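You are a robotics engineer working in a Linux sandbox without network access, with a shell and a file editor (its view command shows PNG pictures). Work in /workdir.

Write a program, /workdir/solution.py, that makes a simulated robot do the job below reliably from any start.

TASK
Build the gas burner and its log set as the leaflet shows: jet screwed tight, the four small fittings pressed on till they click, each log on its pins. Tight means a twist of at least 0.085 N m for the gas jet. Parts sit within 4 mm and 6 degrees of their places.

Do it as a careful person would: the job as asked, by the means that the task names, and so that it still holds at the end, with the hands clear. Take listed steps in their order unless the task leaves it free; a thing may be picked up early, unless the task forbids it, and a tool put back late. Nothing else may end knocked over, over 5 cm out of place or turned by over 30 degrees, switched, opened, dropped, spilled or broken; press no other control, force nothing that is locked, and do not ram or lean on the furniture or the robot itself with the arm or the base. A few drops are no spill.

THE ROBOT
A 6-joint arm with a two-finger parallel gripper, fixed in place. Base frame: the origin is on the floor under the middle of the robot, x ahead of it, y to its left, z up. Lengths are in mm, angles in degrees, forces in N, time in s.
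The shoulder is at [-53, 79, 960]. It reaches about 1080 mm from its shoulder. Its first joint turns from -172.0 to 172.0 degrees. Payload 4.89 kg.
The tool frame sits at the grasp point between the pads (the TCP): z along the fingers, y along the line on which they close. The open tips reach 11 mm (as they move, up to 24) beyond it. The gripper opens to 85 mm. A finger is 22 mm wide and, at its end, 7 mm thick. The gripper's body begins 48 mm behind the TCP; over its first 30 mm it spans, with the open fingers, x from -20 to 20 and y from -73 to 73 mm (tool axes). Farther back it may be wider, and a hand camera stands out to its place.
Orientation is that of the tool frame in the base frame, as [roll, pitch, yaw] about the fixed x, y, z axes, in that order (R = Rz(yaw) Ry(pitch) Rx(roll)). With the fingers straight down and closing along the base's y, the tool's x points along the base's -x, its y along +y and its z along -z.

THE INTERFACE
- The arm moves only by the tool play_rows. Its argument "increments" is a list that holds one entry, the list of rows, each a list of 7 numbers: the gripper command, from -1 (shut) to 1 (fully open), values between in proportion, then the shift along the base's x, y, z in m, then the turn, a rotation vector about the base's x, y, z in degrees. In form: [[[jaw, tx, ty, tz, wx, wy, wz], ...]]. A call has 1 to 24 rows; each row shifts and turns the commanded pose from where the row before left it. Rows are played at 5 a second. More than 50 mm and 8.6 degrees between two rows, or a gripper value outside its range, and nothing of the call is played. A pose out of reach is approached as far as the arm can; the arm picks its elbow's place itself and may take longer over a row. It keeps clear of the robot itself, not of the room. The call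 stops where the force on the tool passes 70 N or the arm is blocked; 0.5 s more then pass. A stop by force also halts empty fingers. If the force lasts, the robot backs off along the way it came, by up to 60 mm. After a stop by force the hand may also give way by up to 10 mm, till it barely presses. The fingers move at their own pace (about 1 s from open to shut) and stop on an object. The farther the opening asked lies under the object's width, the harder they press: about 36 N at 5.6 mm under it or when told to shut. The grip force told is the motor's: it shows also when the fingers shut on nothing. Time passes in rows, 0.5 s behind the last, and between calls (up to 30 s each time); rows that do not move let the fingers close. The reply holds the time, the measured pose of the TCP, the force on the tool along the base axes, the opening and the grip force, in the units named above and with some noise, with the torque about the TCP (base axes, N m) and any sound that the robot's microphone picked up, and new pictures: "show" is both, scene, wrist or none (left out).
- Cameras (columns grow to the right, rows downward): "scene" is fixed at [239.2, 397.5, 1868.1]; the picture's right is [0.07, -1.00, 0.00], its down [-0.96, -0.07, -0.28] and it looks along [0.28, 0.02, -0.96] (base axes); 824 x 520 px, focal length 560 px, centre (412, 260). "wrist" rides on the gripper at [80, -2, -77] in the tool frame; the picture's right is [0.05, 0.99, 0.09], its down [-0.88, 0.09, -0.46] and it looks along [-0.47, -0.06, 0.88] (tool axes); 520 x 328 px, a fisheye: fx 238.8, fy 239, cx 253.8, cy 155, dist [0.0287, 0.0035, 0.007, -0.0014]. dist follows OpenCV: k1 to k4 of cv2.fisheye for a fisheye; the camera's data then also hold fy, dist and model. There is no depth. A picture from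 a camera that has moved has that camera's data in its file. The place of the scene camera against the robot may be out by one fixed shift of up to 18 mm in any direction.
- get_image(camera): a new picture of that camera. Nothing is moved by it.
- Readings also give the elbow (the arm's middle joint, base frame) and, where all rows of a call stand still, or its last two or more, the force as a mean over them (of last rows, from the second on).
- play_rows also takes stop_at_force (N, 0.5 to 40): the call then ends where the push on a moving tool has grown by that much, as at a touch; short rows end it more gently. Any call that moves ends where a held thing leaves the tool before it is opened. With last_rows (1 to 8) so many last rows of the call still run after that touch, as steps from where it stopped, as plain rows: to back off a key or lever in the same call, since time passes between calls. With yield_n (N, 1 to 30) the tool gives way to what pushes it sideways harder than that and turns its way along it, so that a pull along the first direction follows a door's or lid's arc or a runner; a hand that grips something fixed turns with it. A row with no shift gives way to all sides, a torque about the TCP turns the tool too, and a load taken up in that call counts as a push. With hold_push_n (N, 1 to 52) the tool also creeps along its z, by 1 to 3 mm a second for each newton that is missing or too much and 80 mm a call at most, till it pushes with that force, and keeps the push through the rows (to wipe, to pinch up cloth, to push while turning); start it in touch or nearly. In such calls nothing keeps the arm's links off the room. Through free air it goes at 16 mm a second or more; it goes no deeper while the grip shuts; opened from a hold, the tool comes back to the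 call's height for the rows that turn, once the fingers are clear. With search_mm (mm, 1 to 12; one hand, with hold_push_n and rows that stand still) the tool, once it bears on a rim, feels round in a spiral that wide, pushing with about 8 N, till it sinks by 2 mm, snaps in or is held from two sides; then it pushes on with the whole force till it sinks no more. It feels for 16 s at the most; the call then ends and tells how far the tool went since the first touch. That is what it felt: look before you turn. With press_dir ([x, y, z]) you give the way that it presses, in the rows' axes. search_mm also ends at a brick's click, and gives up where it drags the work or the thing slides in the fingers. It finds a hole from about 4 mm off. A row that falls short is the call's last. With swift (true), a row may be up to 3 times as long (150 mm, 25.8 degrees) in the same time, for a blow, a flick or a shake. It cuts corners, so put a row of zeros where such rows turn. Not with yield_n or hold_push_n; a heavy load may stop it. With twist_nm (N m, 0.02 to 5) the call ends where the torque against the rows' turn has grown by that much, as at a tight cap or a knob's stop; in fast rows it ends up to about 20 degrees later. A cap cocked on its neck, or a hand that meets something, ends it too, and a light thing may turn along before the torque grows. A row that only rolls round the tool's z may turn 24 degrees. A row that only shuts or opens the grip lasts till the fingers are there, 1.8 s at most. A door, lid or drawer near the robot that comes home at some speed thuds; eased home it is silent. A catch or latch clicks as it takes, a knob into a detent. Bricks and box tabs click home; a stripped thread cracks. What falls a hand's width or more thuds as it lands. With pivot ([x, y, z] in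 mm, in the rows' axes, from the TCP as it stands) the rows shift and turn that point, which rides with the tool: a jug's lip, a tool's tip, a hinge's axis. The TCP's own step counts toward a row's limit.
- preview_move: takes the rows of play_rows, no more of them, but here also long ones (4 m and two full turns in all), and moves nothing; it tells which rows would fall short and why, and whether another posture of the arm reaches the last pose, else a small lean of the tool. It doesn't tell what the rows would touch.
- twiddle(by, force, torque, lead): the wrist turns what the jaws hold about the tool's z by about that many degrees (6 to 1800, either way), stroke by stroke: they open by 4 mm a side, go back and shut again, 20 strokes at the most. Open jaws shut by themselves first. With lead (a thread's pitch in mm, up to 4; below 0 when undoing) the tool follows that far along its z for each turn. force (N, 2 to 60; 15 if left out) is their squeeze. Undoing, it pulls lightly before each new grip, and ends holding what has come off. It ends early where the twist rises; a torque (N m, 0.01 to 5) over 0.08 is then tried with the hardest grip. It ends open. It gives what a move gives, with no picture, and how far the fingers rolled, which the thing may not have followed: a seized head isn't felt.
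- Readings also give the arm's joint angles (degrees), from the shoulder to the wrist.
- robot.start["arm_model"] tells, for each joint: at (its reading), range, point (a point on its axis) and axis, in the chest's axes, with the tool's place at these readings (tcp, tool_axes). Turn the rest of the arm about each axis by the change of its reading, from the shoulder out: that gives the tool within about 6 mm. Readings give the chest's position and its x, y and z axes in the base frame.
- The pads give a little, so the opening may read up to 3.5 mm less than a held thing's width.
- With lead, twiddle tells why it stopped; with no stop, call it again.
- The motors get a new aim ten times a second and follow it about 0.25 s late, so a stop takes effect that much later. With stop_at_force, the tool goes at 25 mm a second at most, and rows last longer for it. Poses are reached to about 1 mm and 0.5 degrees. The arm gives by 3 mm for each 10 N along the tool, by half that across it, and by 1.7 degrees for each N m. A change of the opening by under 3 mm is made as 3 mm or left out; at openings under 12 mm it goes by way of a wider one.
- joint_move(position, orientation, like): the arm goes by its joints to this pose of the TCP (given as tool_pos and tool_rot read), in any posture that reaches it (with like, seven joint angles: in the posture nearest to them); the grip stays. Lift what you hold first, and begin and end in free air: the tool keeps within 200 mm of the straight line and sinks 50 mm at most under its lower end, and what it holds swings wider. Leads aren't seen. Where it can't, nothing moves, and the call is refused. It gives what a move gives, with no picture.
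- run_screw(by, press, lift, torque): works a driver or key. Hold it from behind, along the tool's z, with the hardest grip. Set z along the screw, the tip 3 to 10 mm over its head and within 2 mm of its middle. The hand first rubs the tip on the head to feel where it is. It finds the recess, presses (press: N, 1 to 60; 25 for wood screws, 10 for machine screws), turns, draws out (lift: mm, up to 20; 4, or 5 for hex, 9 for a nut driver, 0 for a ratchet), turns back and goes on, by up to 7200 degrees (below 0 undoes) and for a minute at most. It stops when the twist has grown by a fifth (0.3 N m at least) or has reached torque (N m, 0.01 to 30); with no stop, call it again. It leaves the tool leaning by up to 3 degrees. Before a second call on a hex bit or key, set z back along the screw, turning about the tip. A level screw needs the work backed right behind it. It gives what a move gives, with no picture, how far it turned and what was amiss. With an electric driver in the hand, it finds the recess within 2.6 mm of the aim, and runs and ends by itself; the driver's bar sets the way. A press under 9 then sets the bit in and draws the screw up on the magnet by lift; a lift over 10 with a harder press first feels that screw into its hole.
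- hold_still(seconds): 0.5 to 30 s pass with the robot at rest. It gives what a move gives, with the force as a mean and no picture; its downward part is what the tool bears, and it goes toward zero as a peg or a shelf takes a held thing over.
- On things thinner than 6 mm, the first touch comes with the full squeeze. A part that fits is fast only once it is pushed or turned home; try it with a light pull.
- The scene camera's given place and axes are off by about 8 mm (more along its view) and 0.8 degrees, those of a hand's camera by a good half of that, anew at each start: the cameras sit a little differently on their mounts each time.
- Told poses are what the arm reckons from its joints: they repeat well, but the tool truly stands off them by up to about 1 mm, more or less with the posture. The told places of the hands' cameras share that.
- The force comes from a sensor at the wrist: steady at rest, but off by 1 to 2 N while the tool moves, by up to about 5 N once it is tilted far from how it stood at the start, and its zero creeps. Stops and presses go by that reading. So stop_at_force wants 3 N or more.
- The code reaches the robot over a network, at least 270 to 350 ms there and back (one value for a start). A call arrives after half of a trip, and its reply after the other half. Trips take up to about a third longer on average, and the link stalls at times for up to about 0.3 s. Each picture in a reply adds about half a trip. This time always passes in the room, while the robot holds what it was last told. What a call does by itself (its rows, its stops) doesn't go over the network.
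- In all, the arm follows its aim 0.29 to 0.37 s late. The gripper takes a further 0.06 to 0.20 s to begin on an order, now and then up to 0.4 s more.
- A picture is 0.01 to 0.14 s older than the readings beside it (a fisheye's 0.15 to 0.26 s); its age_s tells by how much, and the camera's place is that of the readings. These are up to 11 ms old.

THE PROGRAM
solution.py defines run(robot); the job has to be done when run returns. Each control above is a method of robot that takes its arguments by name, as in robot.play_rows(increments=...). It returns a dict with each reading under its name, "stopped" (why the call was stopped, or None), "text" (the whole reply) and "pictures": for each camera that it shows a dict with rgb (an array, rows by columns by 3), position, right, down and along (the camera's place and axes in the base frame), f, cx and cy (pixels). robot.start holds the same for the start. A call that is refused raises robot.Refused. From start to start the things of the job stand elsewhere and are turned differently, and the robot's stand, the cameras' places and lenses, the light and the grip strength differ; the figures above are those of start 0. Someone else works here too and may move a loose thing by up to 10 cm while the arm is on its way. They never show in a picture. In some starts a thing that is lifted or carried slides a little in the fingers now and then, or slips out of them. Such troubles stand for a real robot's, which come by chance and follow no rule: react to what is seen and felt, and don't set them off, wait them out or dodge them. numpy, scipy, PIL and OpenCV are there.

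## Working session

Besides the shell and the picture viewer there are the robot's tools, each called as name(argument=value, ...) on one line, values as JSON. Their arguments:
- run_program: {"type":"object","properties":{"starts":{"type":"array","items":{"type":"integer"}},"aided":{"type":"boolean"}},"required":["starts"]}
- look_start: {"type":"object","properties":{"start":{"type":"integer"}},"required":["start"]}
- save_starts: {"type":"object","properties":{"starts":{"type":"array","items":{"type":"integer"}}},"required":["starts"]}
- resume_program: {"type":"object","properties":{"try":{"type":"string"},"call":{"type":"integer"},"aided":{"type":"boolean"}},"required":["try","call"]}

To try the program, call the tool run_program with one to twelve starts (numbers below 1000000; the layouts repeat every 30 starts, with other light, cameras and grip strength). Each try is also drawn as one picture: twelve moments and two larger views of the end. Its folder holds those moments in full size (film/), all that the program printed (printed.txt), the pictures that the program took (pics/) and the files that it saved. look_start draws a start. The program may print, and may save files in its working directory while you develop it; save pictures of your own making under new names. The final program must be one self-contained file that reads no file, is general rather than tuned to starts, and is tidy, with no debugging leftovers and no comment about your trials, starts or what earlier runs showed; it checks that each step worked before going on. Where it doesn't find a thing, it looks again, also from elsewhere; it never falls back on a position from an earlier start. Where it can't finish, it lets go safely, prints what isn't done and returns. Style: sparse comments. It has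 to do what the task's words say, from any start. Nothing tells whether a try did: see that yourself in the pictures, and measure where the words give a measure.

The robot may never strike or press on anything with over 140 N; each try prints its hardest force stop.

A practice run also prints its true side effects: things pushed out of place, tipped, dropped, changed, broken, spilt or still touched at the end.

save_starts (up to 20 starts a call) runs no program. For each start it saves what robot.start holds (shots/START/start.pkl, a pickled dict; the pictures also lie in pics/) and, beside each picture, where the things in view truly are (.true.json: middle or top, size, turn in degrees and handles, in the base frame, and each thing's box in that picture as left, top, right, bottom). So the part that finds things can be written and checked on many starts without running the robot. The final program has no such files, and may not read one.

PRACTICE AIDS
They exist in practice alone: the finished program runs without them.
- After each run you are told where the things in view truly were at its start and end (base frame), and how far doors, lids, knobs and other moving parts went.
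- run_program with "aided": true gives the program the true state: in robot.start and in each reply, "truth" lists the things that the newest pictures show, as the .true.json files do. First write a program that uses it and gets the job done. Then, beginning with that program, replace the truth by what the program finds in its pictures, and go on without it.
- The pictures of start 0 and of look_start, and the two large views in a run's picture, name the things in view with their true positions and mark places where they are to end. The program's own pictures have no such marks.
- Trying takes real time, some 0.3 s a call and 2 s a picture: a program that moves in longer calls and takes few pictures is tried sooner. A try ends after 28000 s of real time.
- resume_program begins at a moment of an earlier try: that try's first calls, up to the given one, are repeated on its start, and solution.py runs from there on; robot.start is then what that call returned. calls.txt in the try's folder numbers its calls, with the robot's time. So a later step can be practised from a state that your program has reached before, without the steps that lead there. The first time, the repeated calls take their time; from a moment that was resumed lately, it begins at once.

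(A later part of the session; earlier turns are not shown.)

View /workdir/runs/074_start513/film.png

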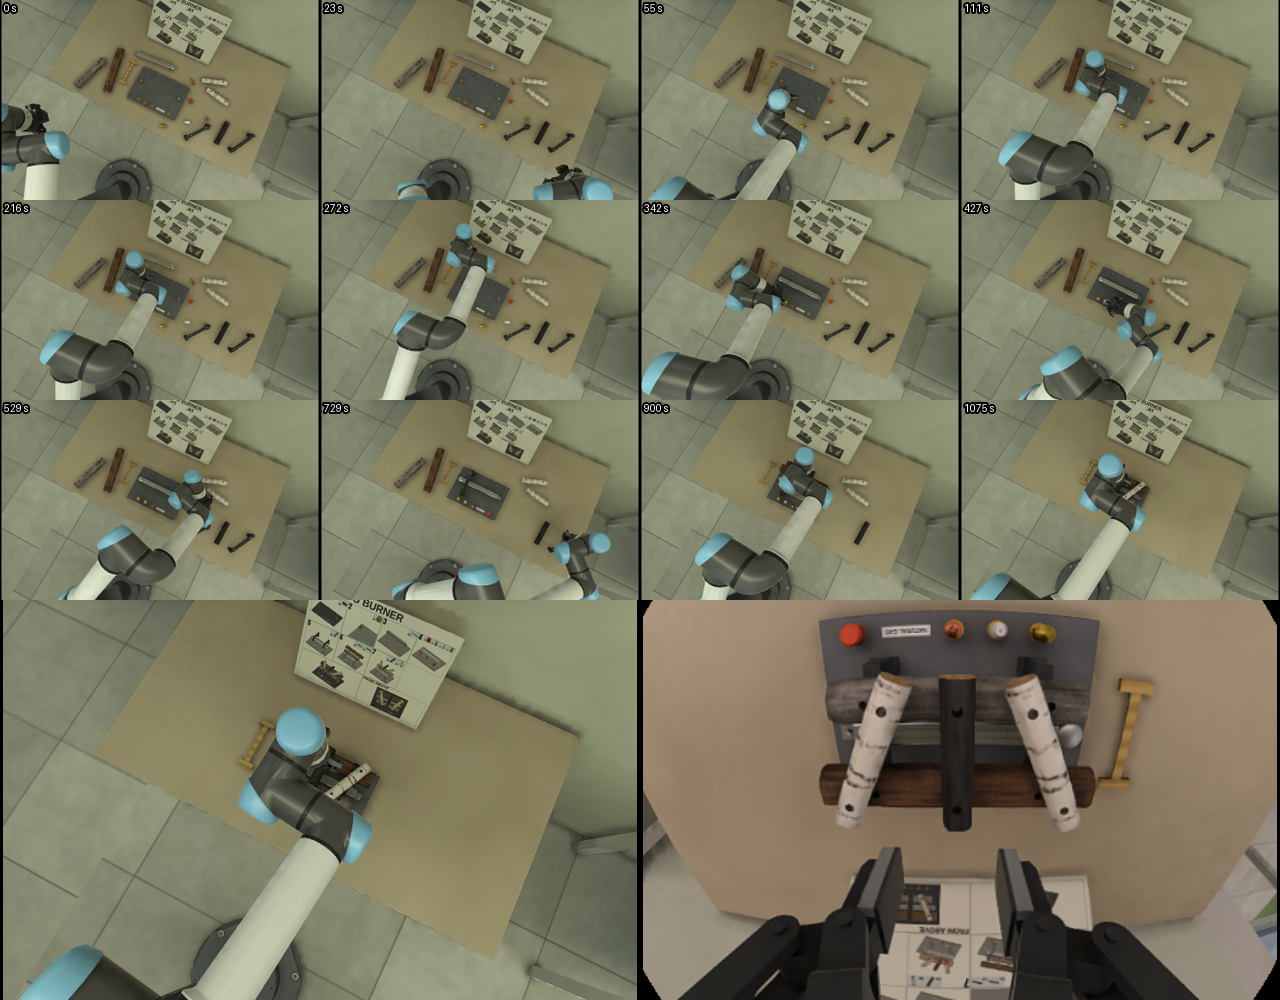

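View /workdir/runs/074_start515/film.png

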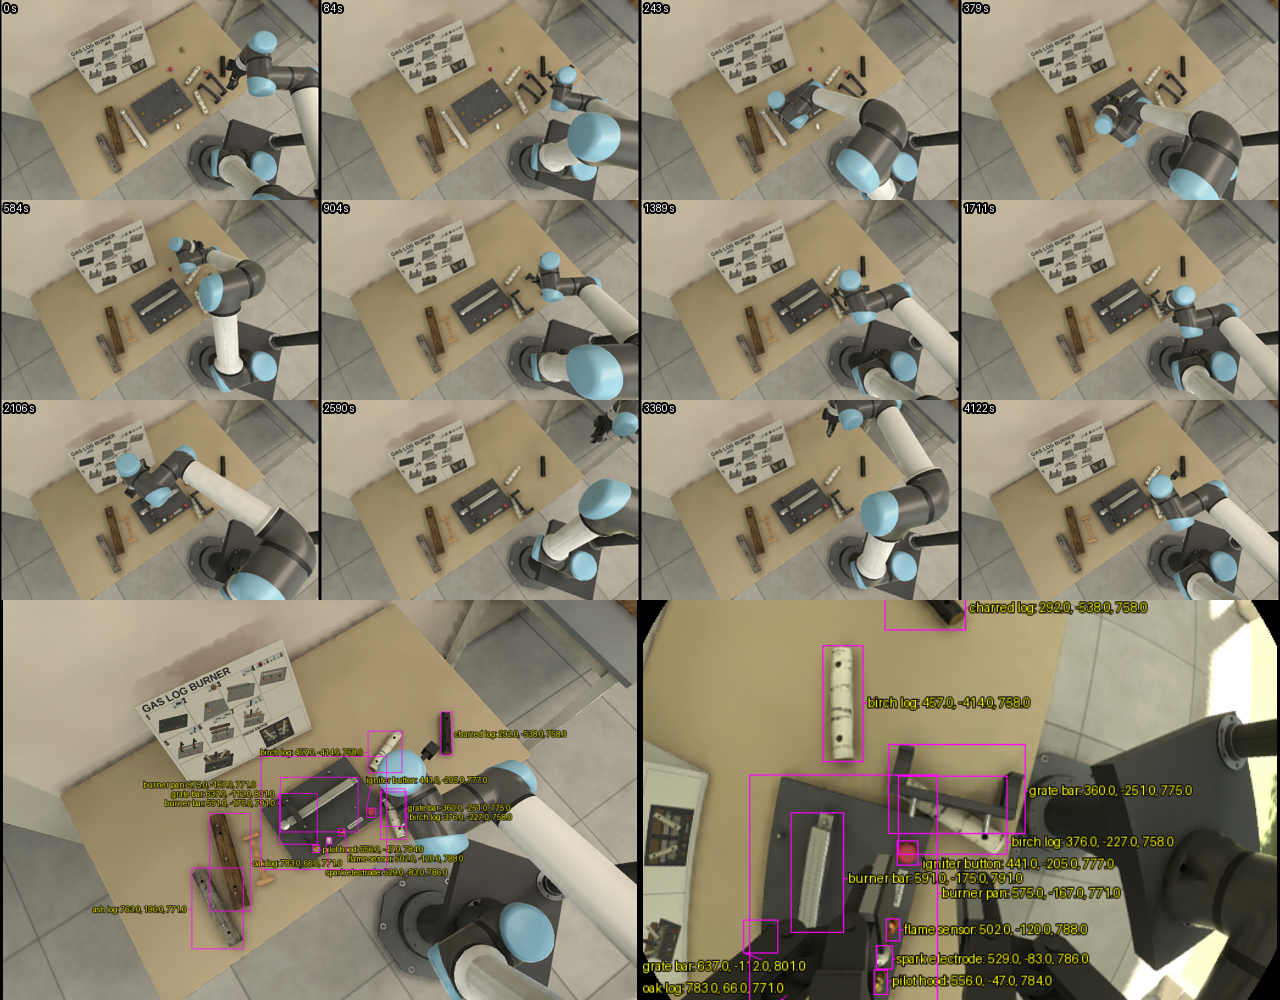

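```bash
cd /workdir && wc -l dev/src/* && cat dev/src/01* dev/src/02* dev/src/03*
```

```text
   92 dev/src/01_geometry.py
  187 dev/src/02_models.py
  223 dev/src/03_vision.py
  282 dev/src/04_finding.py
  208 dev/src/05_arm.py
  154 dev/src/06_grasps.py
  247 dev/src/07_bench.py
  248 dev/src/08_hands.py
  201 dev/src/09_job.py
 1842 total
"""Builds the gas log burner: jet, burner bar, four fittings, two grate bars, five logs.

Lengths are in mm and angles in degrees; a pose is a 4 x 4 matrix in the base frame.
"""
import itertools
from collections import namedtuple
from contextlib import suppress
from functools import lru_cache

import cv2
import numpy as np
from scipy.spatial import ConvexHull
from scipy.spatial.transform import Rotation

norm = np.linalg.norm
UP = np.array([0.0, 0.0, 1.0])


class Trouble(Exception):
    """A step did not work."""


# ---------------------------------------------------------------- poses

def unit(v):
    v = np.asarray(v, float)
    return v / np.maximum(norm(v, axis=-1, keepdims=True), 1e-12)


def turn(vector):
    return cv2.Rodrigues(np.radians(np.asarray(vector, float)))[0]


def turn_vector(R):
    return Rotation.from_matrix(R).as_rotvec(degrees=True)


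def rx(a):
    return turn((a, 0, 0))


def ry(a):
    return turn((0, a, 0))


def rz(a):
    return turn((0, 0, a))


def pose(p=(0, 0, 0), R=np.eye(3)):
    T = np.eye(4)
    T[:3, :3], T[:3, 3] = R, p
    return T


def inverse(T):
    return np.linalg.inv(T)


def apply(T, points):
    return np.asarray(points, float) @ T[:3, :3].T + T[:3, 3]


def twist(x):
    return pose(x[:3], turn(x[3:6]))


def shifted(T, d):
    return pose(T[:3, 3] + d, T[:3, :3])


def bearing(v):
    return np.degrees(np.arctan2(v[1], v[0]))


def heading(a):
    return rz(a)[:, 0]


def angle_between(a, b):
    return np.degrees(np.arccos(np.clip(unit(a) @ unit(b), -1, 1)))


def swing(a, b):
    """The least turn that takes the direction a to b."""
    return turn(unit(np.cross(a, b)) * angle_between(a, b))


def wrap(a, period=360):
    return (a + period / 2) % period - period / 2


# ---------------------------------------------------------------- shapes of the kit

class Solid:
    """A convex piece of one material; trust tells how exact its outline is."""

    def __init__(self, tone, points, trust=1.0):
        self.tone, self.points, self.trust = tone, np.array(points, float), trust
        hull = ConvexHull(self.points)
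        self.faces = self.points[hull.simplices]
        distinct = np.unique(np.round(hull.equations, 4), axis=0, return_index=True)[1]
        self.planes = hull.equations[distinct]
        self.box = np.array([self.points.min(0), self.points.max(0)])
        self.middle = self.box.mean(0)
        self.radius = norm(self.points - self.middle, axis=1).max()


class Shape:
    def __init__(self, *solids):
        self.solids, self.bulk = solids, [s for s in solids if s.tone != 'hole']
        self.points = np.vstack([s.points for s in self.bulk])
        self.box = np.array([self.points.min(0), self.points.max(0)])
        self.middle = self.box.mean(0)
        self.radius = norm(self.points - self.middle, axis=1).max()
        self.boxes = np.array([s.box for s in self.bulk])
        self.tone, self._skin = solids[0].tone, None

    def core(self):
        """The solids of the main material."""
        return Shape(*[s for s in self.solids if s.tone == self.tone])

    def holds(self, points):
        return np.any([(points @ s.planes[:, :3].T + s.planes[:, 3]).max(-1) < 0 for s in self.bulk], axis=0)

    def skin(self):
        """Points all over the surface."""
        if self._skin is None:
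            step = 3.0 if self.radius < 200 else 8.0
            points = []
            for a, b, c in np.vstack([s.faces for s in self.bulk]):
                n = int(max(norm(a - b), norm(b - c), norm(c - a)) / step) + 1
                i, j = np.nonzero(np.add.outer(np.arange(n + 1), np.arange(n + 1)) <= n)
                points.append(a + np.outer(i / n, b - a) + np.outer(j / n, c - a))
            points = np.vstack(points)
            self._skin = points[np.unique(np.floor(points / step), axis=0, return_index=True)[1]]
        return self._skin


def block(tone, xs, ys, zs, trust=1.0):
    return Solid(tone, list(itertools.product(xs, ys, zs)), trust)


def bevelled(tone, xs, ys, zs, bevel, trust=1.0):
    points = np.array(list(itertools.product(xs, ys, zs)))
    inward = bevel * np.sign(points.mean(0) - points)
    return Solid(tone, np.vstack([points + inward * (1 - axis) for axis in np.eye(3)]), trust)


def lathe(tone, profile, at=(0, 0), sides=24, trust=1.0):
    angles = (np.arange(sides) + 0.5) * 2 * np.pi / sides
    return Solid(tone, [(at[0] + r * np.cos(a), at[1] + r * np.sin(a), z)
                        for r, z in profile for a in angles], trust)


def rod(tone, r, low, high, at=(0, 0), sides=24):
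    return lathe(tone, [(r, low), (r, high)], at, sides)


def pin(low, high, at, tone='pin'):
    return lathe(tone, [(3.5, low), (3.5, high - 2.5), (2.3, high)], at, 16)


def log_shape(tone, half, r, axis, top, hole, pins=()):
    angles = np.arange(32) * np.pi / 16
    body = Solid(tone, [(x, r * np.cos(a), np.clip(axis + min(r, 21.4) * np.sin(a), 0, top))
                        for x in (-half, half) for a in angles], 0.1)
    holes = [rod('hole', 4.15, *span, (x, 0)) for x in (-hole, hole) for span in ((top - 1, top + 0.1), (-0.1, 1))]
    return Shape(body, *holes, *[pin(top, top + 15, (x, 0)) for x in pins])


def grate_shape():
    solids = [block('iron', (-76.6, 76.6), (-8.7, 8.7), (45.5, 55))]
    for s in (-1, 1):
        solids += [block('iron', (s * 59.3, s * 76.7), (-8.5, 8.5), (5.6, 45.5)),
                   block('iron', (s * 59.3, s * 76.7), (-15.6, 15.6), (0, 5.6)),
                   pin(55, 77.5, (s * 45, 0))]
    return Shape(*solids)


def bar_shape():
    ports = [rod('hole', 0.85, 22.1, 22.25, (x, y), 8) for x in range(-99, 100, 6) for y in (-4.5, 4.5)]
    return Shape(block('shine', (-107.5, 112.5), (-12.3, 12.3), (21.2, 22.2), 0.4),
                 lathe('shine', [(14, 20.6), (10, 22.2)], (-122, 0), trust=0.4),
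                 bevelled('steel', (-107.5, 112.9), (-12.7, 12.7), (4.2, 21.8), 1, 0.1),
                 lathe('steel', [(14.5, 0), (14.5, 20.4)], (-122, 0), trust=0.1),
                 block('pin', (112.9, 130.8), (-8.9, 8.9), (11, 12)),
                 block('steel', (112.9, 130.8), (-8.9, 8.9), (4, 11), 0.1),
                 rod('hole', 3.7, 11.5, 12.1, (122, 0)), *ports)


DECK = 16.0
SPINE = 17.5
STUDS = {'pilot hood': -85, 'spark electrode': -40, 'flame sensor': 5, 'igniter button': 110}
STUD_ROW = -86.4


def pan_shape():
    solids = [bevelled('pan', (-154.8, 154.8), (-107.25, 107.25), (4, DECK), 1),
              block('pan', (-90, 90), (-50, 50), (0, 4)),
              block('label', (29.9, 82.1), (-92, -80.8), (DECK, DECK + 0.3)),
              rod('brass', 12, DECK, 22.2, (-122, SPINE), 6),
              rod('brass', 3.4, 22.2, 30, (-122, SPINE), 12),
              rod('pin', 7.9, DECK, 38, (122, SPINE)),
              rod('pin', 2.8, 38, 50, (122, SPINE), 12)]
    for x in STUDS.values():
        solids += [rod('brass', 10.4, DECK, 20.2, (x, STUD_ROW)),
                   pin(20.2, 30, (x, STUD_ROW), 'brass')]
    for x, y in itertools.product((-80, 80), (-68, 68)):
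        solids.append(rod('pin', 2.8, DECK, 30, (x, SPINE + y), 12))
    return Shape(*solids)


SHAPES = {
    'burner pan': pan_shape(),
    'leaflet': Shape(block('card', (-210, 210), (4, 193), (0, 3)),
                     Solid('paper', [(x, y, z) for x in (-210, 210)
                                     for y, z in ((0, 0), (135, 265), (138, 263), (4, 0))])),
    'wooden rest': Shape(block('wood', (-62, 62), (-8, 8), (0, 6)),
                         *[block('wood', (s * 62, s * 78), (-25, 25), (0, 8)) for s in (-1, 1)]),
    'gas jet': Shape(rod('brass', 10.3, 0, 12.2, sides=6),
                     lathe('brass', [(6, 12.2), (6, 16), (2.8, 19)])),
    'burner bar': bar_shape(),
    'pilot hood': Shape(lathe('brass', [(8.3, 0), (8.3, 15.3), (5, 19.2)]),
                        rod('brass', 4.9, 19.2, 27.8),
                        lathe('brass', [(8.8, 27.8), (8.8, 30.4), (2.5, 36)])),
    'spark electrode': Shape(lathe('white', [(8.4, 0), (8.4, 18), (5.4, 28.6)]),
                             rod('pin', 1.1, 28.6, 40, sides=8)),
    'flame sensor': Shape(lathe('copper', [(8.3, 0), (8.3, 14.7), (4.2, 17.7)]),
                          lathe('copper', [(4.2, 17.7), (4.2, 36), (1.8, 44)])),
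    'igniter button': Shape(lathe('red', [(11.8, 0), (11.8, 18.2), (9.3, 21.2)]), rod('hole', 4.1, -0.1, 0.1)),
    'grate bar': grate_shape(),
    'oak log': log_shape('oak', 139.7, 23, 14.6, 34.2, 80, (-100, 0, 100)),
    'ash log': log_shape('ash', 114.8, 20, 15, 34.2, 80, (-58, 0, 58)),
    'birch log': log_shape('white', 74.6, 14.3, 10.8, 24.2, 49.7),
    'charred log': log_shape('iron', 69.8, 14.4, 10.8, 24.2, 45),
}
SHAPES['studs'] = Shape(*[s for s in SHAPES['burner pan'].solids if s.tone != 'pan'])


class Thing:
    def __init__(self, name, T, fell=False):
        self.name, self.shape, self.T, self.fell = name, SHAPES[name], T, fell
        self.bark, self.likeness = None, 0.45

    def middle(self):
        return apply(self.T, self.shape.middle)

    def spin(self, angle):
        centre = apply(self.T, self.shape.core().middle)
        self.T = pose(centre, rz(angle)) @ pose(-centre) @ self.T


# ---------------------------------------------------------------- shape of the hand

def tip_reach(width):
    """How far the fingertips reach beyond the TCP."""
    return np.sqrt(57.5 ** 2 - (width / 2 - 5.6) ** 2) - 33


@lru_cache(None)
def hand_boxes(width):
    """Low and high corners of the boxes that fill the hand: four for the fingertips, the camera's last."""
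    z, h = tip_reach(width), width / 2
    boxes = []
    for half, inner, outer, back, front in ((11, h, h + 7.5, z - 38, z), (9, h + 7.5, h + 12.5, z - 38, z - 6),
                                            (14, h + 1, h + 32, z - 62, z - 38),
                                            (20, min(h + 1, 8), max(h + 32, 68), -88, z - 62)):
        boxes += [((-half, s * inner, back), (half, s * outer, front)) for s in (-1, 1)]
    boxes += [((-20, -45, -106), (20, 45, -62)), ((-40, -40, -290), (40, 40, -104)),
              ((-60, -21, -125), (-20, 21, -85)), ((40, -20, -132), (102, 20, -82))]
    return np.sort(np.array(boxes, float), axis=1)


@lru_cache(None)
def hand_shape(width):
    return Shape(*[block('hand', *(box + [[-0.8], [0.8]]).T) for box in hand_boxes(width)[:-1]])


# ---------------------------------------------------------------- pictures and outline fitting

class View:
    """A picture, its camera, and the hand as it stood when it was taken."""

    def __init__(self, picture, tool=None, width=85):
        self.rgb = picture['rgb']
        U, _, Vt = np.linalg.svd(np.array([picture['right'], picture['down'], picture['along']]).T)
        self.told = self.T = pose(picture['position'], U @ Vt)
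        self.f = np.array([picture['f'], picture.get('fy', picture['f'])])
        self.c = np.array([picture['cx'], picture['cy']])
        self.k = picture['dist'] if picture.get('model') == 'fisheye' else None
        self.tool = tool
        self.hand = [] if tool is None else [(hand_shape(round(width)), tool)]
        r, g, b = cv2.split(self.rgb.astype(np.float32))
        self.channels = cv2.GaussianBlur(np.dstack([(r + g + b) / 3, 1.2 * (r - g), (r + g) / 2 - b]),
                                         (0, 0), 0.5)
        r, g, b = cv2.split(np.log(cv2.GaussianBlur(self.rgb.astype(np.float32), (0, 0), 0.7) + 12))
        self.shades = np.dstack([(r + g + b) / 3, r - g, g - b])
        self.chances, self.covers = {}, {}

    def again(self, mount):
        """The same picture, with a better value for the camera's error."""
        self.T, self.covers = self.told @ mount, {}
        return self

    def bulge(self, angle):
        a = angle * angle
        return 1 + a * (self.k[0] + a * (self.k[1] + a * (self.k[2] + a * self.k[3])))

    def pixels(self, local):
        if self.k is None:
            return local[..., :2] / np.maximum(local[..., 2:], 1e-3) * self.f + self.c
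        r = np.hypot(local[..., 0], local[..., 1]) + 1e-9
        angle = np.minimum(np.arctan2(r, local[..., 2]), 1.5)
        return local[..., :2] * (angle * self.bulge(angle) / r)[..., None] * self.f + self.c

    def project(self, points):
        return self.pixels(apply(inverse(self.T), points))

    def rays(self, uv):
        m = (np.asarray(uv, float) - self.c) / self.f
        if self.k is None:
            return unit(np.concatenate([m, np.ones_like(m[..., :1])], -1)) @ self.T[:3, :3].T
        r = angle = norm(m, axis=-1, keepdims=True) + 1e-9
        for _ in range(6):
            angle = r / self.bulge(angle)
        return np.concatenate([m * np.sin(angle) / r, np.cos(angle)], -1) @ self.T[:3, :3].T

    def inside(self, uv, margin=5):
        rows, cols = self.rgb.shape[:2]
        ok = (uv >= margin).all(-1) & (uv[..., 0] < cols - 1 - margin) & (uv[..., 1] < rows - 1 - margin)
        if self.k is not None:
            ok &= norm(uv - (cols / 2, rows / 2), axis=-1) < 0.52 * cols
        return ok

    def mask(self, scene=()):
        """One where neither the hand nor the scene is in the picture, at half size."""
        if not self.covers:
            rows, cols = self.rgb.shape[:2]
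            uv = np.dstack(np.meshgrid(np.arange(0, cols, 2), np.arange(0, rows, 2)))
            self.covers = {'frame': self.inside(uv, 3), 'rays': self.rays(uv).reshape(-1, 3) @ self.T[:3, :3]}
        free = self.covers['frame'].copy()
        for shape, T in (*self.hand, *scene):
            key = shape, T.tobytes()
            if key not in self.covers:
                self.covers[key] = cast([(shape, inverse(self.T) @ T)], np.zeros(3), self.covers['rays']) < 0
            free &= self.covers[key].reshape(free.shape)
        return np.float32(free)

    def shades_at(self, points):
        uv = self.project(points)
        return sample(self.shades, uv[None])[0][sample(self.mask(), uv[None] / 2)[0] > 0.99]


def sample(image, uv, mode=cv2.INTER_LINEAR):
    uv = np.asarray(uv, np.float32)
    return cv2.remap(image, uv[..., 0], uv[..., 1], mode, borderMode=cv2.BORDER_REPLICATE)


def passes(rays, centre, radius):
    along = rays @ centre
    return (centre @ centre - along ** 2 < radius ** 2) & (along > -radius)


def cast(scene, origin, rays):
    """Index of the first solid that each ray meets, or -1."""
    nearest, first, k = np.full(len(rays), np.inf), np.full(len(rays), -1), 0
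    for shape, T in scene:
        o = (origin - T[:3, 3]) @ T[:3, :3]
        near = np.nonzero(passes(rays, apply(T, shape.middle) - origin, shape.radius))[0]
        d = rays[near] @ T[:3, :3]
        for solid in shape.solids:
            close = passes(d, solid.middle - o, solid.radius) if len(near) else near
            if close.any():
                i, slope = near[close], d[close] @ solid.planes[:, :3].T
                t = -(solid.planes[:, :3] @ o + solid.planes[:, 3]) / np.where(slope == 0, 1e-9, slope)
                enter = np.where(slope < 0, t, -np.inf).max(1)
                leave = np.where(slope >= 0, t, np.inf).min(1)
                hit = (enter < leave) & (enter > 0) & (enter < nearest[i])
                nearest[i[hit]], first[i[hit]] = enter[hit], k
            k += 1
    return first


def outline(view, shape, T, others=()):
    """Visible outline of a shape: points in its own frame, their pixels, outward normals and solids."""
    eye = apply(inverse(T), view.T[:3, 3])
    rows = [np.zeros((0, 7))]
    for k, solid in enumerate(shape.solids):
        if solid.radius * view.f[0] < 1.9 * norm(solid.middle - eye):
            continue
        d = unit(solid.points - eye)
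        ahead = unit(d.mean(0))
        if (d @ ahead).min() < 0.05:
            continue
        side = unit(np.cross(ahead, (0.3, 0.5, 0.81)))
        flat = np.c_[d @ side, d @ np.cross(ahead, side)] / (d @ ahead)[:, None]
        i = cv2.convexHull(np.float32(flat * 1000), returnPoints=False)[:, 0]
        j = np.roll(i, -1)
        length = norm(d[i] - d[j], axis=1) * view.f[0] + 1e-9
        ends = np.r_[0, np.cumsum(length)]
        step = 1.5 if ends[-1] < 300 else 4.0
        at = np.arange(step / 2, ends[-1], step)
        e = np.searchsorted(ends, at, side='right') - 1
        a, b = solid.points[i[e]], solid.points[j[e]]
        t = (at - ends[e]) / length[e]
        wa, wb = (1 - t) * norm(b - eye, axis=1), t * norm(a - eye, axis=1)
        out = unit(np.cross(a - eye, b - eye))
        out *= -np.sign(out @ ahead)[:, None]
        rows.append(np.c_[a + (b - a) * (wb / (wa + wb))[:, None], out, np.full(len(e), k)])
    rows = np.vstack(rows)
    points, out, origin = apply(T, rows[:, :3]), rows[:, 3:6] @ T[:3, :3].T, view.T[:3, 3]
    uv, rays = view.project(points), unit(points - origin)
    scene = [(shape, T), *others, *view.hand]
    tones = np.array([s.tone for part, _ in scene for s in part.solids] + ['table'])
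    inner = cast(scene, origin, unit(rays - out * 0.5 / view.f[0]))
    outer = cast(scene, origin, unit(rays + out / view.f[0]))
    ok = view.inside(uv) & (inner == rows[:, 6]) & (tones[inner] != tones[outer]) & (tones[outer] != 'hand')
    normals = unit(view.project(points + 0.1 * out) - uv)
    return rows[ok, :3], uv[ok], normals[ok], [shape.solids[k] for k in inner[ok]]


def find_edges(view, uv, normals, hole, reach):
    """Offset along each normal of the likeliest edge, and its contrast."""
    steps = np.arange(-reach - 1.5, reach + 1.6, 0.5)
    profile = sample(view.channels, uv[:, None] + normals[:, None] * steps[:, None], cv2.INTER_CUBIC)
    change = profile[:, 3:] - profile[:, :-3]
    contrast = norm(change, axis=2)
    contrast[hole] = np.maximum(change[hole, :, 0], 0) * 60 / (profile[hole, :, 0].max(1, keepdims=True) + 10)
    at = (steps[3:] + steps[:-3]) / 2
    mid = contrast[:, 1:-1]
    worth = mid * (mid >= contrast[:, :-2]) * (mid > contrast[:, 2:]) * np.exp(-0.6 * (at[1:-1] / reach) ** 2)
    row, j = np.arange(len(uv)), worth.argmax(1) + 1
    a, b, c = contrast[row, j - 1], contrast[row, j], contrast[row, j + 1]
    found = worth.max(1) > 0
    offset = at[j] + 0.25 * (a - c) / np.minimum(a - 2 * b + c, -1e-6)
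    return np.where(found, offset, reach), np.where(found, b, 0)


def fit_outline(place, spread, shape, views, others=(), reaches=(5, 3, 2, 1.5)):
    """Adjusts parameters x until the shape's outline lies on the edges in the pictures.

    place(x, view) gives the camera's and the shape's pose; spread tells how far x may stray from zero.
    Returns x and the share of the outline that lies on an edge.
    """
    spread = np.array(spread, float)
    x, agree = np.zeros(len(spread)), 0.0
    for reach in reaches:
        marks = []
        for view in views:
            view.T, T = place(x, view)
            points, uv, normals, solids = outline(view, shape, T, others)
            if len(points):
                offset, contrast = find_edges(view, uv, normals, np.array([s.tone == 'hole' for s in solids]), reach)
                marks.append((view, points, uv + normals * offset[:, None], normals,
                              np.clip((contrast - 4) / 25, 0, 1), [s.trust for s in solids]))
        if not marks:
            return x, 0.0

        def misses(y):
            out = []
            for view, points, target, normals, *_ in marks:
                camera, T = place(y, view)
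                out.append(((view.pixels(apply(inverse(camera) @ T, points)) - target) * normals).sum(1))
            return np.concatenate(out)

        weight, trust = [np.concatenate([m[k] for m in marks]) for k in (4, 5)]
        miss = misses(x)
        slope = np.array([misses(x + 0.01 * e) - miss for e in np.eye(len(x))]).T / 0.01
        step = np.zeros(len(x))
        for scale in np.geomspace(reach / 2, max(0.35, reach / 6), 8):
            w = weight * trust ** min(1, 2 / reach) / (1 + ((miss + slope @ step) / scale) ** 2)
            step = -np.linalg.solve(slope.T @ (slope * w[:, None]) + np.diag(spread ** -2),
                                    slope.T @ (w * miss) + x / spread ** 2)
        x = x + step
        agree = np.average((abs(miss + slope @ step) * trust ** 0.4 < 0.8) & (weight > 0.15), weights=trust)
    return x, agree


def fit_pose(shape, T, views, spread, others=(), axes=np.eye(3), reaches=(5, 3, 2, 1.5), about=None, starts=()):
    """Refines a pose, also from other starts; spread limits its shifts and turns along the given axes."""
    frame = pose(apply(T, shape.middle) if about is None else about, axes)
    best = T, -1.0
    for start in (np.zeros(6), *starts):
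        local = twist(start) @ inverse(frame) @ T
        x, agree = fit_outline(lambda y, view: (view.T, frame @ twist(y) @ local),
                               spread, shape, views, others, reaches)
        if agree > best[1] + 0.05:
            best = frame @ twist(x) @ local, agree
    return best


def calibrate(pan, views, mount, others=(), reaches=(9, 7, 5, 4, 3, 2, 1.5, 1.5)):
    """Finds the pan's pose together with the error of the hand camera's told place."""
    def place(x, view):
        return view.told @ mount @ twist(x[4:]), pan @ pose(x[:3], rz(x[3]))

    x, agree = fit_outline(place, [20, 20, 20, 5, 4, 4, 7, 0.6, 0.6, 0.6],
                           SHAPES['burner pan'], views, others, reaches)
    return pan @ pose(x[:3], rz(x[3])), mount @ twist(x[4:]), agree
```

```bash
cd /workdir && cat dev/src/04* dev/src/06*
```

```text
# ---------------------------------------------------------------- finding things

# Mean and spread of log brightness against the table, and of log red/green and green/blue against the pan.
TONES = {
    'white': ((0.28, 0.03, 0.07), (0.22, 0.03, 0.04)),
    'shine': ((0.06, 0.01, 0.04), (0.22, 0.025, 0.035)),
    'paper': ((-0.05, 0.03, 0.08), (0.35, 0.03, 0.045)),
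    'ash': ((-0.40, 0.07, 0.09), (0.25, 0.035, 0.045)),
    'pan': ((-0.55, 0.0, 0.0), (0.17, 0.02, 0.025)),
    'iron': ((-1.0, 0.04, 0.05), (0.22, 0.04, 0.06)),
    'oak': ((-0.79, 0.27, 0.30), (0.24, 0.05, 0.10)),
    'wood': ((-0.15, 0.23, 0.30), (0.22, 0.05, 0.11)),
    'brass': ((-0.52, 0.26, 0.77), (0.35, 0.07, 0.255)),
    'copper': ((-0.60, 0.56, 0.65), (0.34, 0.11, 0.29)),
    'red': ((-0.63, 1.0, 0.25), (0.22, 0.14, 0.36)),
}


class Palette:
    """Tells the kit's materials from the table, in the light and colour cast of this camera."""

    def __init__(self, pan, views):
        around = np.stack(np.meshgrid(np.arange(-190, 191, 5.0), np.arange(-140, 141, 5.0), [DECK]), -1)
        beyond = np.maximum(abs(around[..., 0]) - 155, abs(around[..., 1]) - 107)
        deck, table = [np.median(np.vstack([v.shades_at(apply(pan, around[zone])) for v in views]), axis=0)
                       for zone in (beyond < -10, beyond > 20)]
        self.neutral, self.table = deck * (0, 1, 1), (table - deck) * (0, 1, 1)
        self.level = table[0]

    def chance(self, view, tone):
        """Per pixel, how likely it shows this material (or the table)."""
        if not view.chances:
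            shades = view.shades - np.float32(self.neutral)
            grain = cv2.GaussianBlur(abs(cv2.Laplacian(cv2.GaussianBlur(shades[..., 0], (0, 0), 1), -1)), (0, 0), 1.5)
            plain = (view.mask() > 0) & (abs(shades[::2, ::2, 1:] - self.table[1:]) < (0.035, 0.05)).all(2)
            level, smooth = self.level, np.percentile(grain, 30)
            if plain.sum() > 800:
                level, smooth = np.percentile(shades[::2, ::2, 0][plain], 60), np.median(grain[::2, ::2][plain])
            shades[..., 0] -= level

            def density(mean, spread):
                d = ((shades - np.float32(mean)) / np.float32(spread)) ** 2 @ np.ones(3, np.float32)
                return (1 + d / 12) ** -7.5 / np.float32(np.prod(spread))

            table = density(self.table, (0.15, 0.02, 0.032)) \
                + 0.1 * density(self.table - (0.35, 0, 0), (0.2, 0.028, 0.05))
            # The table top is smooth, bark is not.
            table /= np.clip(2 * grain / (smooth + 1e-6) - 2, 1, 4)
            kinds = {name: 0.3 * density(*TONES[name]) for name in TONES}
            kit = sum(kinds.values())
            view.chances = {name: np.float16(own / (0.9 * own + 0.1 * kit + table + 0.5))
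                            for name, own in kinds.items()}
            view.chances['table'] = np.float16(table / (table + kit + 0.5))
        return np.float32(view.chances[tone])


class Chart:
    """A level grid over a convex area, onto which pictures are laid."""

    def __init__(self, area, step, margin=0):
        low, high = area.min(0) - margin, area.max(0) + margin + step
        self.xy = np.dstack(np.meshgrid(np.arange(low[0], high[0], step), np.arange(low[1], high[1], step)))
        self.within = cv2.fillConvexPoly(np.zeros(self.xy.shape[:2], np.uint8), np.int32((area - low) / step), 1) > 0
        self.step = step

    def lay(self, views, images, masks, height):
        """The mean of the images on the plane at this height; zero where none sees it."""
        rows, cols = self.within.shape
        coarse = np.dstack(np.meshgrid(np.arange(-2.5, cols + 6, 4), np.arange(-2.5, rows + 6, 4)))
        points = np.dstack([self.xy[0, 0] + coarse * self.step, np.full(coarse.shape[:2], height)])
        total, weights = 0, 0.02
        for view, image, mask in zip(views, images, masks):
            found = np.dstack([view.project(points), unit(points - view.T[:3, 3])[..., 2] ** 4])
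            found = cv2.resize(np.float32(found), None, fx=4, fy=4)[4:4 + rows, 4:4 + cols]
            weight = sample(mask, found[..., :2] / 2) * found[..., 2]
            total = total + np.atleast_3d(sample(image, found[..., :2])) * weight[..., None]
            weights = weights + weight
        return total / weights[..., None]

    def peaks(self, score, count, apart):
        score = np.where(self.within, score, -9)
        for _ in range(count):
            at = np.unravel_index(score.argmax(), score.shape)
            yield at, score[at]
            score[norm(self.xy - self.xy[at], axis=2) < apart] = -9


def disc(centre, radius):
    return np.array([centre[:2] + radius * heading(a)[:2] for a in range(0, 360, 30)])


def resting(name, R):
    """The pose of a part that is turned by R, lies on the plane z = 0 and has its middle over the origin."""
    shape = SHAPES[name]
    return pose([*-(R @ shape.middle)[:2], -(shape.points @ R.T)[:, 2].min()], R)


SQUAT = 'gas jet', 'igniter button'
SLENDER = 'pilot hood', 'spark electrode', 'flame sensor'
SMALL = SQUAT + SLENDER
TOP_LOGS = 'birch log', 'charred log'
# Allowance for the parts whose colour is close to the table's.
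FAINT = {'ash log': 1.4, 'birch log': 1.2}
# The ways in which a part may lie, the usual one first.
LIES = {
    'gas jet': [np.eye(3), ry(90)],
    'igniter button': [np.eye(3), ry(90), ry(180)],
    'pilot hood': [ry(89), np.eye(3)],
    'spark electrode': [ry(90), np.eye(3)],
    'flame sensor': [ry(101), np.eye(3)],
    'grate bar': [np.eye(3), rx(98)],
    'burner bar': [rx(a) for a in (0, 90, -90, 180)],
    'oak log': [rx(a) for a in (0, 48, 90, 126)],
    'ash log': [rx(a) for a in (0, 52, 90, 123)],
    'birch log': [rx(a) for a in (0, 52, 90, 129)],
    'charred log': [rx(a) for a in (0, 52, 90, 129)],
}


def propped(thing):
    """Whether a part may rest on something other than the table."""
    return thing.name == 'burner bar' or thing.fell and thing.name not in SMALL


def roll_of(thing):
    """How far a log or the burner bar has rolled over."""
    angle = np.degrees(np.arctan2(thing.T[2, 1], thing.T[2, 2]))
    return angle if abs(angle) > 30 and thing.name not in (*SMALL, 'grate bar') else 0


def bark(thing, view):
    """The pattern along the upper side of a top log."""
    x, y = np.meshgrid(np.arange(-38.0, 39), np.arange(-7.0, 8))
    points = apply(thing.T, np.dstack([x, y, np.full(x.shape, thing.shape.box[1, 2])]))
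    strip = cv2.GaussianBlur(sample(view.shades, view.project(points))[..., 0], (0, 0), 1)
    strip = strip - strip.mean(0) - strip.mean(1, keepdims=True) + strip.mean()
    return strip / (norm(strip) + 1e-9)


@lru_cache(None)
def stencils(name, way, step):
    """Height of a part's widest section, and for each yaw that section and the rim round it."""
    shape, lie = SHAPES[name].core(), resting(name, LIES.get(name, [np.eye(3)])[way])
    n = int((norm(apply(lie, shape.points)[:, :2], axis=1).max() * 1.12 + 12) / step)
    grid = np.dstack(np.meshgrid(*[np.arange(-n, n + 1) * step] * 2))

    def section(T, height):
        return shape.holds(apply(inverse(T), np.dstack([grid, np.full(grid.shape[:2], height)])))

    heights = np.arange(1.5, 54, 2)
    areas = np.array([section(lie, h).sum() for h in heights])
    height = heights[areas > 0.98 * areas.max()].mean()
    span = 360 if abs(lie[2, 2]) < 0.9 or name == 'burner bar' else 1 if name in SMALL else 180
    out = []
    for yaw in np.arange(0, span, 15 if name in SMALL else 5):
        inside = section(pose(R=rz(yaw)) @ lie, height)
        away = cv2.distanceTransform(np.uint8(~inside), cv2.DIST_L2, 5) * step
        depth = cv2.distanceTransform(np.uint8(inside), cv2.DIST_L2, 5).max() * step
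        rim = (away > 3 + 0.06 * depth) & (away < 10 + 0.2 * depth)
        out.append((pose(R=rz(yaw)) @ lie, np.float32(inside / inside.sum()), np.float32(rim / rim.sum())))
    return height, out


def match(chart, name, way, floor, layer, count=3):
    """Candidate poses of a part; layer(height) tells where it looks like the part and like its surroundings."""
    height, turns = stencils(name, way, chart.step)
    like, unlike = cv2.split(layer(floor + height))
    best, which = np.full(like.shape, -9, np.float32), np.zeros(like.shape, int)
    for k, (_, inside, rim) in enumerate(turns):
        score = cv2.filter2D(like, -1, inside, borderType=0) + cv2.filter2D(unlike, -1, rim, borderType=0)
        which[score > best] = k
        best = np.maximum(best, score)
    for at, score in chart.peaks(best, count, max(12, 0.3 * SHAPES[name].radius)):
        yield shifted(turns[which[at]][0], [*chart.xy[at], floor]), score


def find_pan(views, centre):
    """The pan's pose and the camera's error, from a dark grey oblong on a light, warm ground."""
    chart, images = Chart(disc(centre, 450), 6, 150), []
    for view in views:
        warm = view.shades @ np.float32([1, 1.5, 1.5])
        warm = np.clip(warm - np.percentile(warm[::2, ::2][view.mask() > 0], 70), -1, 0)
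        images.append(np.dstack([-warm, warm]))
    masks = [v.mask() for v in views]
    found = []
    for T, _ in match(chart, 'burner pan', 0, centre[2], lambda z: chart.lay(views, images, masks, z)):
        for flip in (0, 180):
            found.append(calibrate(T @ pose(R=rz(flip)), views, np.eye(4)))
    return max(found, key=lambda f: f[2])


class Table:
    """The table top's height and outline, and the wall along its far edge."""

    def __init__(self, pan, views, palette):
        self.height, chart = pan[2, 3], Chart(disc(pan[:3, 3], 950), 5)
        bare = chart.lay(views, [palette.chance(v, 'table') for v in views], [v.mask() for v in views], self.height)
        solid = cv2.morphologyEx(np.uint8(bare[..., 0] > 0.7), cv2.MORPH_OPEN, np.ones((5, 5)))
        _, labels, stats, _ = cv2.connectedComponentsWithStats(cv2.dilate(solid, np.ones((9, 9))))
        top = (labels == 1 + stats[1:, 4].argmax()) & (solid > 0)
        self.area = cv2.convexHull(np.float32(chart.xy[top]))[:, 0]
        a, b, c, _ = cv2.boxPoints(cv2.minAreaRect(self.area))
        back = unit(min(a - b, c - b, key=norm))
        back *= np.sign(back @ ((a + c) / 2 - SHOULDER[:2]))
        self.wall = np.r_[back, 0], (self.area @ back).max()

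    def inset(self, thing):
        points = apply(thing.T, list(itertools.product(*thing.shape.box.T)))
        return min(cv2.pointPolygonTest(self.area, (float(x), float(y)), True) for x, y, _ in points)


def patches(name, views, palette, table, others):
    """Candidate poses of a large thing, from the patch that it hides of the table top."""
    chart = Chart(table.area, 5, 60)
    images = [1 - 2 * palette.chance(v, 'table') for v in views]
    hidden = chart.lay(views, images, [v.mask(others) for v in views], table.height)[..., 0] * chart.within
    return [T for T, _ in match(chart, name, 0, table.height, lambda z: np.dstack([hidden, -hidden]))]


def find_leaflet(pan, views, palette, table):
    found = []
    for T in patches('leaflet', views, palette, table, [(pan.shape, pan.T)]):
        thing = Thing('leaflet', T)
        if T[:3, 1] @ (thing.middle() - SHOULDER) < 0:
            thing.spin(180)
        found.append((thing, settle(thing, views, (), 20, (9, 6, 4, 3, 2, 1.5))))
    return max(found, key=lambda f: f[1])[0]


def settle(thing, views, others=(), spread=6.0, reaches=(4, 3, 2, 1.5), shifts=()):
    """Refines the pose of a thing that lies still; returns the share of its outline that agrees."""
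    tipping = (3, 4, 1.5) if propped(thing) and len(views) > 1 else (0.05, 0.05, 0.05)
    nudges = np.diag([1, 1, 0, 0, 0, 4])[[0, 1, 5] if thing.name in SMALL else [0]]
    thing.T, agree = fit_pose(thing.shape, thing.T, views, (spread, spread, *tipping, 10), others,
                              rz(bearing(thing.T[:3, 0])), reaches, starts=[d * n for d in shifts for n in nudges])
    return agree


def spins(name, T):
    """Turns of a lying part that its stencil hardly tells apart."""
    if abs(T[2, 2]) < 0.9:
        return range(0, 360, 30 if name in SQUAT else 180)
    return {'burner bar': (0, 180), 'gas jet': (0, 20, 40)}.get(name, (0,))


def try_out(thing, views, others):
    """Settles a rough candidate; returns the share of its outline that agrees."""
    close, rough = len(views) < 6, thing.T
    if thing.name not in SMALL:
        return settle(thing, views, others, 6, (7, 5, 3, 2, 1.5), (-5, 5, -10, 10, -16, 16) * close)
    agree = settle(thing, views, others, 6, (6, 4, 3, 2, 1.5))
    # A glint may pass for an edge, so a poor fit is begun anew from round about.
    for T in (thing.T, rough) * close:
        twin = Thing(thing.name, T, thing.fell)
        if agree < 0.85 and (again := settle(twin, views, others, 3, (3, 2, 1.5), (-2, 2))) > agree:
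            thing.T, agree = twin.T, again
    return agree


def find(name, views, palette, floor, area, known, ways=(0,), fell=False, ground='table'):
    """The likeliest place of a part among what the known things leave uncovered, and its worth."""
    shape, others = SHAPES[name], [(t.shape, t.T) for t in known]
    chart = Chart(area, 2 if name in SMALL else 3.5, shape.radius)
    floor += 2 * (name == 'burner bar')
    masks, images = [v.mask(others) for v in views], []
    for view in views:
        own, bare = palette.chance(view, shape.tone), palette.chance(view, ground)
        images.append(np.dstack([own - bare, 0.5 * bare - own]))
    best = None, 0
    for way in ways:
        for T, score in match(chart, name, way, floor, lambda z: chart.lay(views, images, masks, z), 5):
            # Upside down a part has the same outline, and is told only by its bore.
            score *= 1.08 if name in SMALL and T[2, 2] < -0.9 else FAINT.get(name, 1)
            if score < max(0.2, best[1]):
                break
            for angle in spins(name, T):
                thing = Thing(name, T, fell)
                thing.spin(angle)
                best = max(best, (thing, score * try_out(thing, views, others)), key=lambda b: b[1])
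    return best


# ---------------------------------------------------------------- grasps

# Width between the pads, the point to hold, and how far below it the fingertips may reach.
Hold = namedtuple('Hold', 'width contact depth')
HOLDS = {
    'gas jet': Hold(18, (0, 0, 8), 6),
    'igniter button': Hold(23.6, (0, 0, 11), 8.5),
    'pilot hood': Hold(16.8, (0, 0, 9.5), 7),
    'spark electrode': Hold(16.8, (0, 0, 10.5), 7),
    'flame sensor': Hold(16.6, (0, 0, 9), 7),
    'burner bar': Hold(25.6, (40, 0, 15), 7),
    'grate bar': Hold(17.4, (0, 0, 51), 8),
    'oak log': Hold(46, (0, 0, 14.6), 11),
    'ash log': Hold(40, (0, 0, 15), 11),
    'birch log': Hold(28.6, (0, 0, 10.8), 8),
    'charred log': Hold(28.8, (0, 0, 10.8), 8),
}
Grasp = namedtuple('Grasp', 'cost T opening')
Plan = namedtuple('Plan', 'cost grasp seat')


def pad_pose(contact, R, along, depth, width, opening, floor):
    """The tool pose with axes R whose pads straddle a line through the contact, centred on it."""
    down = unit(R[:, 2] - (R[:, 2] @ along) * along)
    lean = R[:, 2] @ along
    slope = max(abs(lean), 1e-3) / (R[:, 2] @ down)
    corner = np.array([11 * np.sign(R[:, 0] @ down), 0, tip_reach(width)])
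    if abs(lean) < 1e-3:
        corner[0] = 0

    def placed(h):
        span = -h * slope + min(h / slope, 22 / (R[:, 2] @ down) - h * slope)
        return pose(contact + h * down - along * np.sign(lean) * (abs(lean) >= 1e-3) * span / 2 - R @ corner, R)

    lowest = min(corners(hand_boxes(round(w))[:4], placed(depth))[:, 2].min() for w in (width, opening))
    depth += min(0, lowest - floor) / -down[2]
    return placed(depth), depth


def ground(thing, table):
    """The height of what a part lies on: the table or the pan."""
    return table + DECK * (apply(thing.T, thing.shape.points)[:, 2].min() > table + DECK - 4)


def grasps(thing, table, rolls=(0,)):
    """Ways to take a part as it lies, the handiest first; the first of the rolls is preferred."""
    hold, T, floor = HOLDS[thing.name], thing.T, ground(thing, table)
    small, upright = thing.name in SMALL, abs(T[2, 2]) > 0.8
    by_leg = thing.name == 'grate bar' and not upright
    pitches = (0, 15, -15, 25, -25, 35, -35, 40, -40, 45, -45, 50, -50, 55, -55, 60, -60)
    if small and upright:
        lines = [heading(bearing(T[:3, 0]) + a) for a in range(30, 390, 60 if thing.name == 'gas jet' else 20)]
    else:
        lines = [sign * T[:3, 2 if small or by_leg else 0] for sign in (1, -1)]
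    shifts = (0,) if small else (0, -12, 12, -25, 25, -40, 40)
    spots = [(np.add(hold.contact, (x, 0, 0)), abs(x) / 8) for x in shifts]
    if by_leg:
        spots = [((leg, 0, z), 0) for leg in (-68, 68) for z in (18, 13)]
    out = []
    for along, pitch, (spot, cost), roll, margin in itertools.product(lines, pitches, spots, rolls, (7, 4)):
        across = unit(np.cross(along, UP))
        R = np.array([along, across, np.cross(along, across)]).T @ rx(roll) @ ry(pitch)
        contact, opening = apply(T, spot), hold.width + 2 * margin
        for _ in range(3):
            grasp, depth = pad_pose(contact, R, along, hold.depth + abs(pitch) / 15, hold.width, opening, floor + 1.8)
            if not small or upright or R[:, 2] @ T[:3, 2] > -0.3:
                break
            # The fingertips must not reach far past the foot of a part that is to be stood up.
            tips = corners(hand_boxes(round(hold.width))[:2], inverse(T) @ grasp)
            contact = contact - T[:3, 2] * (2.5 + tips[:, 2].min())
        if depth > 3:
            cost += abs(pitch) / 15 + abs(abs(roll) - rolls[0]) / 4 + (7 - margin) / 2
            out.append(Grasp(cost + max(0, 6 - depth), grasp, opening))
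    return sorted(out, key=lambda g: g.cost)


def tightness(room, poses, opening):
    """A cost for how close the hand comes to things at these poses; infinite where it cannot go."""
    cost = 0
    for T in poses:
        body = room.body_gap(T, opening) if reachable(T) else 0
        finger = room.finger_gap(T, opening) if body > 5 else 0
        if finger < 1:
            return np.inf
        cost = max(cost, max(0, 16 - body) / 3 + max(0, 4 - finger) * 1.5)
    return cost


def awkwardness(T):
    """A cost for setting a part down with the hand at this pose."""
    if not reachable(T):
        return np.inf
    q = posture(T)
    return abs(q[3]) / 20 + abs(q[4] - 90) / 20 + max(0, abs(q[5]) - 130) / 10 + 8 * max(0, -T[2, 0])


def setting(room, name, held, seats, limit):
    """The cost and number of the handiest seat for a part that is held so."""
    best, opening = (limit, None), HOLDS[name].width + 9
    for cost, k in sorted((awkwardness(seat @ held), k) for k, seat in enumerate(seats)):
        if cost >= best[0]:
            break
        there, T = Room(room.table, room.things + [Thing(name, seats[k])]), seats[k] @ held
        cost += max(tightness(there, [T], opening), tightness(room, [shifted(T, 25 * UP)], opening))
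        best = min(best, (cost, k), key=lambda b: b[0])
    return best


def plan(room, thing, seats, options, limit=30, settings=None):
    """The best of the grasps that serve both to take the part and to put it on one of the seats."""
    rest = Room(room.table, [t for t in room.things if t is not thing])
    best, settings, most = None, {} if settings is None else settings, limit
    for k, grasp in enumerate(options):
        if grasp.cost + settings.get(k, [0])[0] >= limit or not reachable(grasp.T):
            continue
        held = inverse(thing.T) @ grasp.T
        if any(seat[2, :3] @ held[:3, 2] < -0.4 for seat in seats):
            cost = grasp.cost + tightness(room, [backed(grasp.T, d) for d in (0, 20, 40)], grasp.opening)
            if cost < limit and k not in settings:
                settings[k] = setting(rest, thing.name, held, seats, most - grasp.cost)
            if cost < limit and settings[k][1] is not None and cost + settings[k][0] < limit:
                limit = cost + settings[k][0]
                best = Plan(limit, grasp, seats[settings[k][1]])
    return best


def raking(room, thing):
    """The pose in which the shut fingers hook behind a part, and the pull that brings it nearer or into the open."""
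    skin, tip, best = apply(thing.T, thing.shape.skin()), tip_reach(0), (np.inf, None)
    inset, floor = min(40, room.table.inset(thing) - 5), ground(thing, room.table.height)
    far, lift = norm((thing.middle() - SHOULDER)[:2]) > 750, 8 * UP * (floor > room.table.height)
    arms = [0] if thing.name in SMALL else np.array([-0.6, 0.6, -0.3, 0.3]) * thing.shape.radius
    for arm, veer in itertools.product(arms, (0, 10, -10, 20, -20, 35, -35) if far else range(0, 360, 15)):
        spot = apply(thing.T, HOLDS[thing.name].contact) + arm * thing.T[:3, 0]
        out = heading(bearing(spot - SHOULDER) + veer)
        lane = skin[abs((skin - spot) @ np.cross(out, UP)) < 12]
        stops = (Thing(thing.name, shifted(thing.T, lift - d * out)) for d in range(20, 90 if far else 50, 10))
        free = len(list(itertools.takewhile(
            lambda t: room.gap(t.shape.boxes, t.T, False) > 3 and room.table.inset(t) > inset, stops)))
        for lean, lap, camera in itertools.product(range(10, 60, 5), (16, 10, 6), (1, -1)):
            cost = lean / 10 + far * abs(veer) / 15 - lap / 3 - free - abs(arm) / 15
            if not free or cost >= best[0]:
                continue
            R = hand_axes(bearing(camera * out), camera * lean)
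            back = camera * R[:, 0]
            touch = lane[(lane @ back).argmax()]
            touch = touch + 2.5 * back - ((touch - spot) @ R[:, 1]) * R[:, 1]
            lap = min(lap, (touch[2] - floor - 2.5) / -R[2, 2])
            T, pull = pose(touch + 11 * back + (lap - tip) * R[:, 2], R), -10 * (free + 1) * out
            cost += tightness(room, [T, backed(T, 40), shifted(T, pull / 2), shifted(T, pull)], 0)
            best = min(best, (cost, (T, pull)), key=lambda b: b[0])
    return best[1]
```

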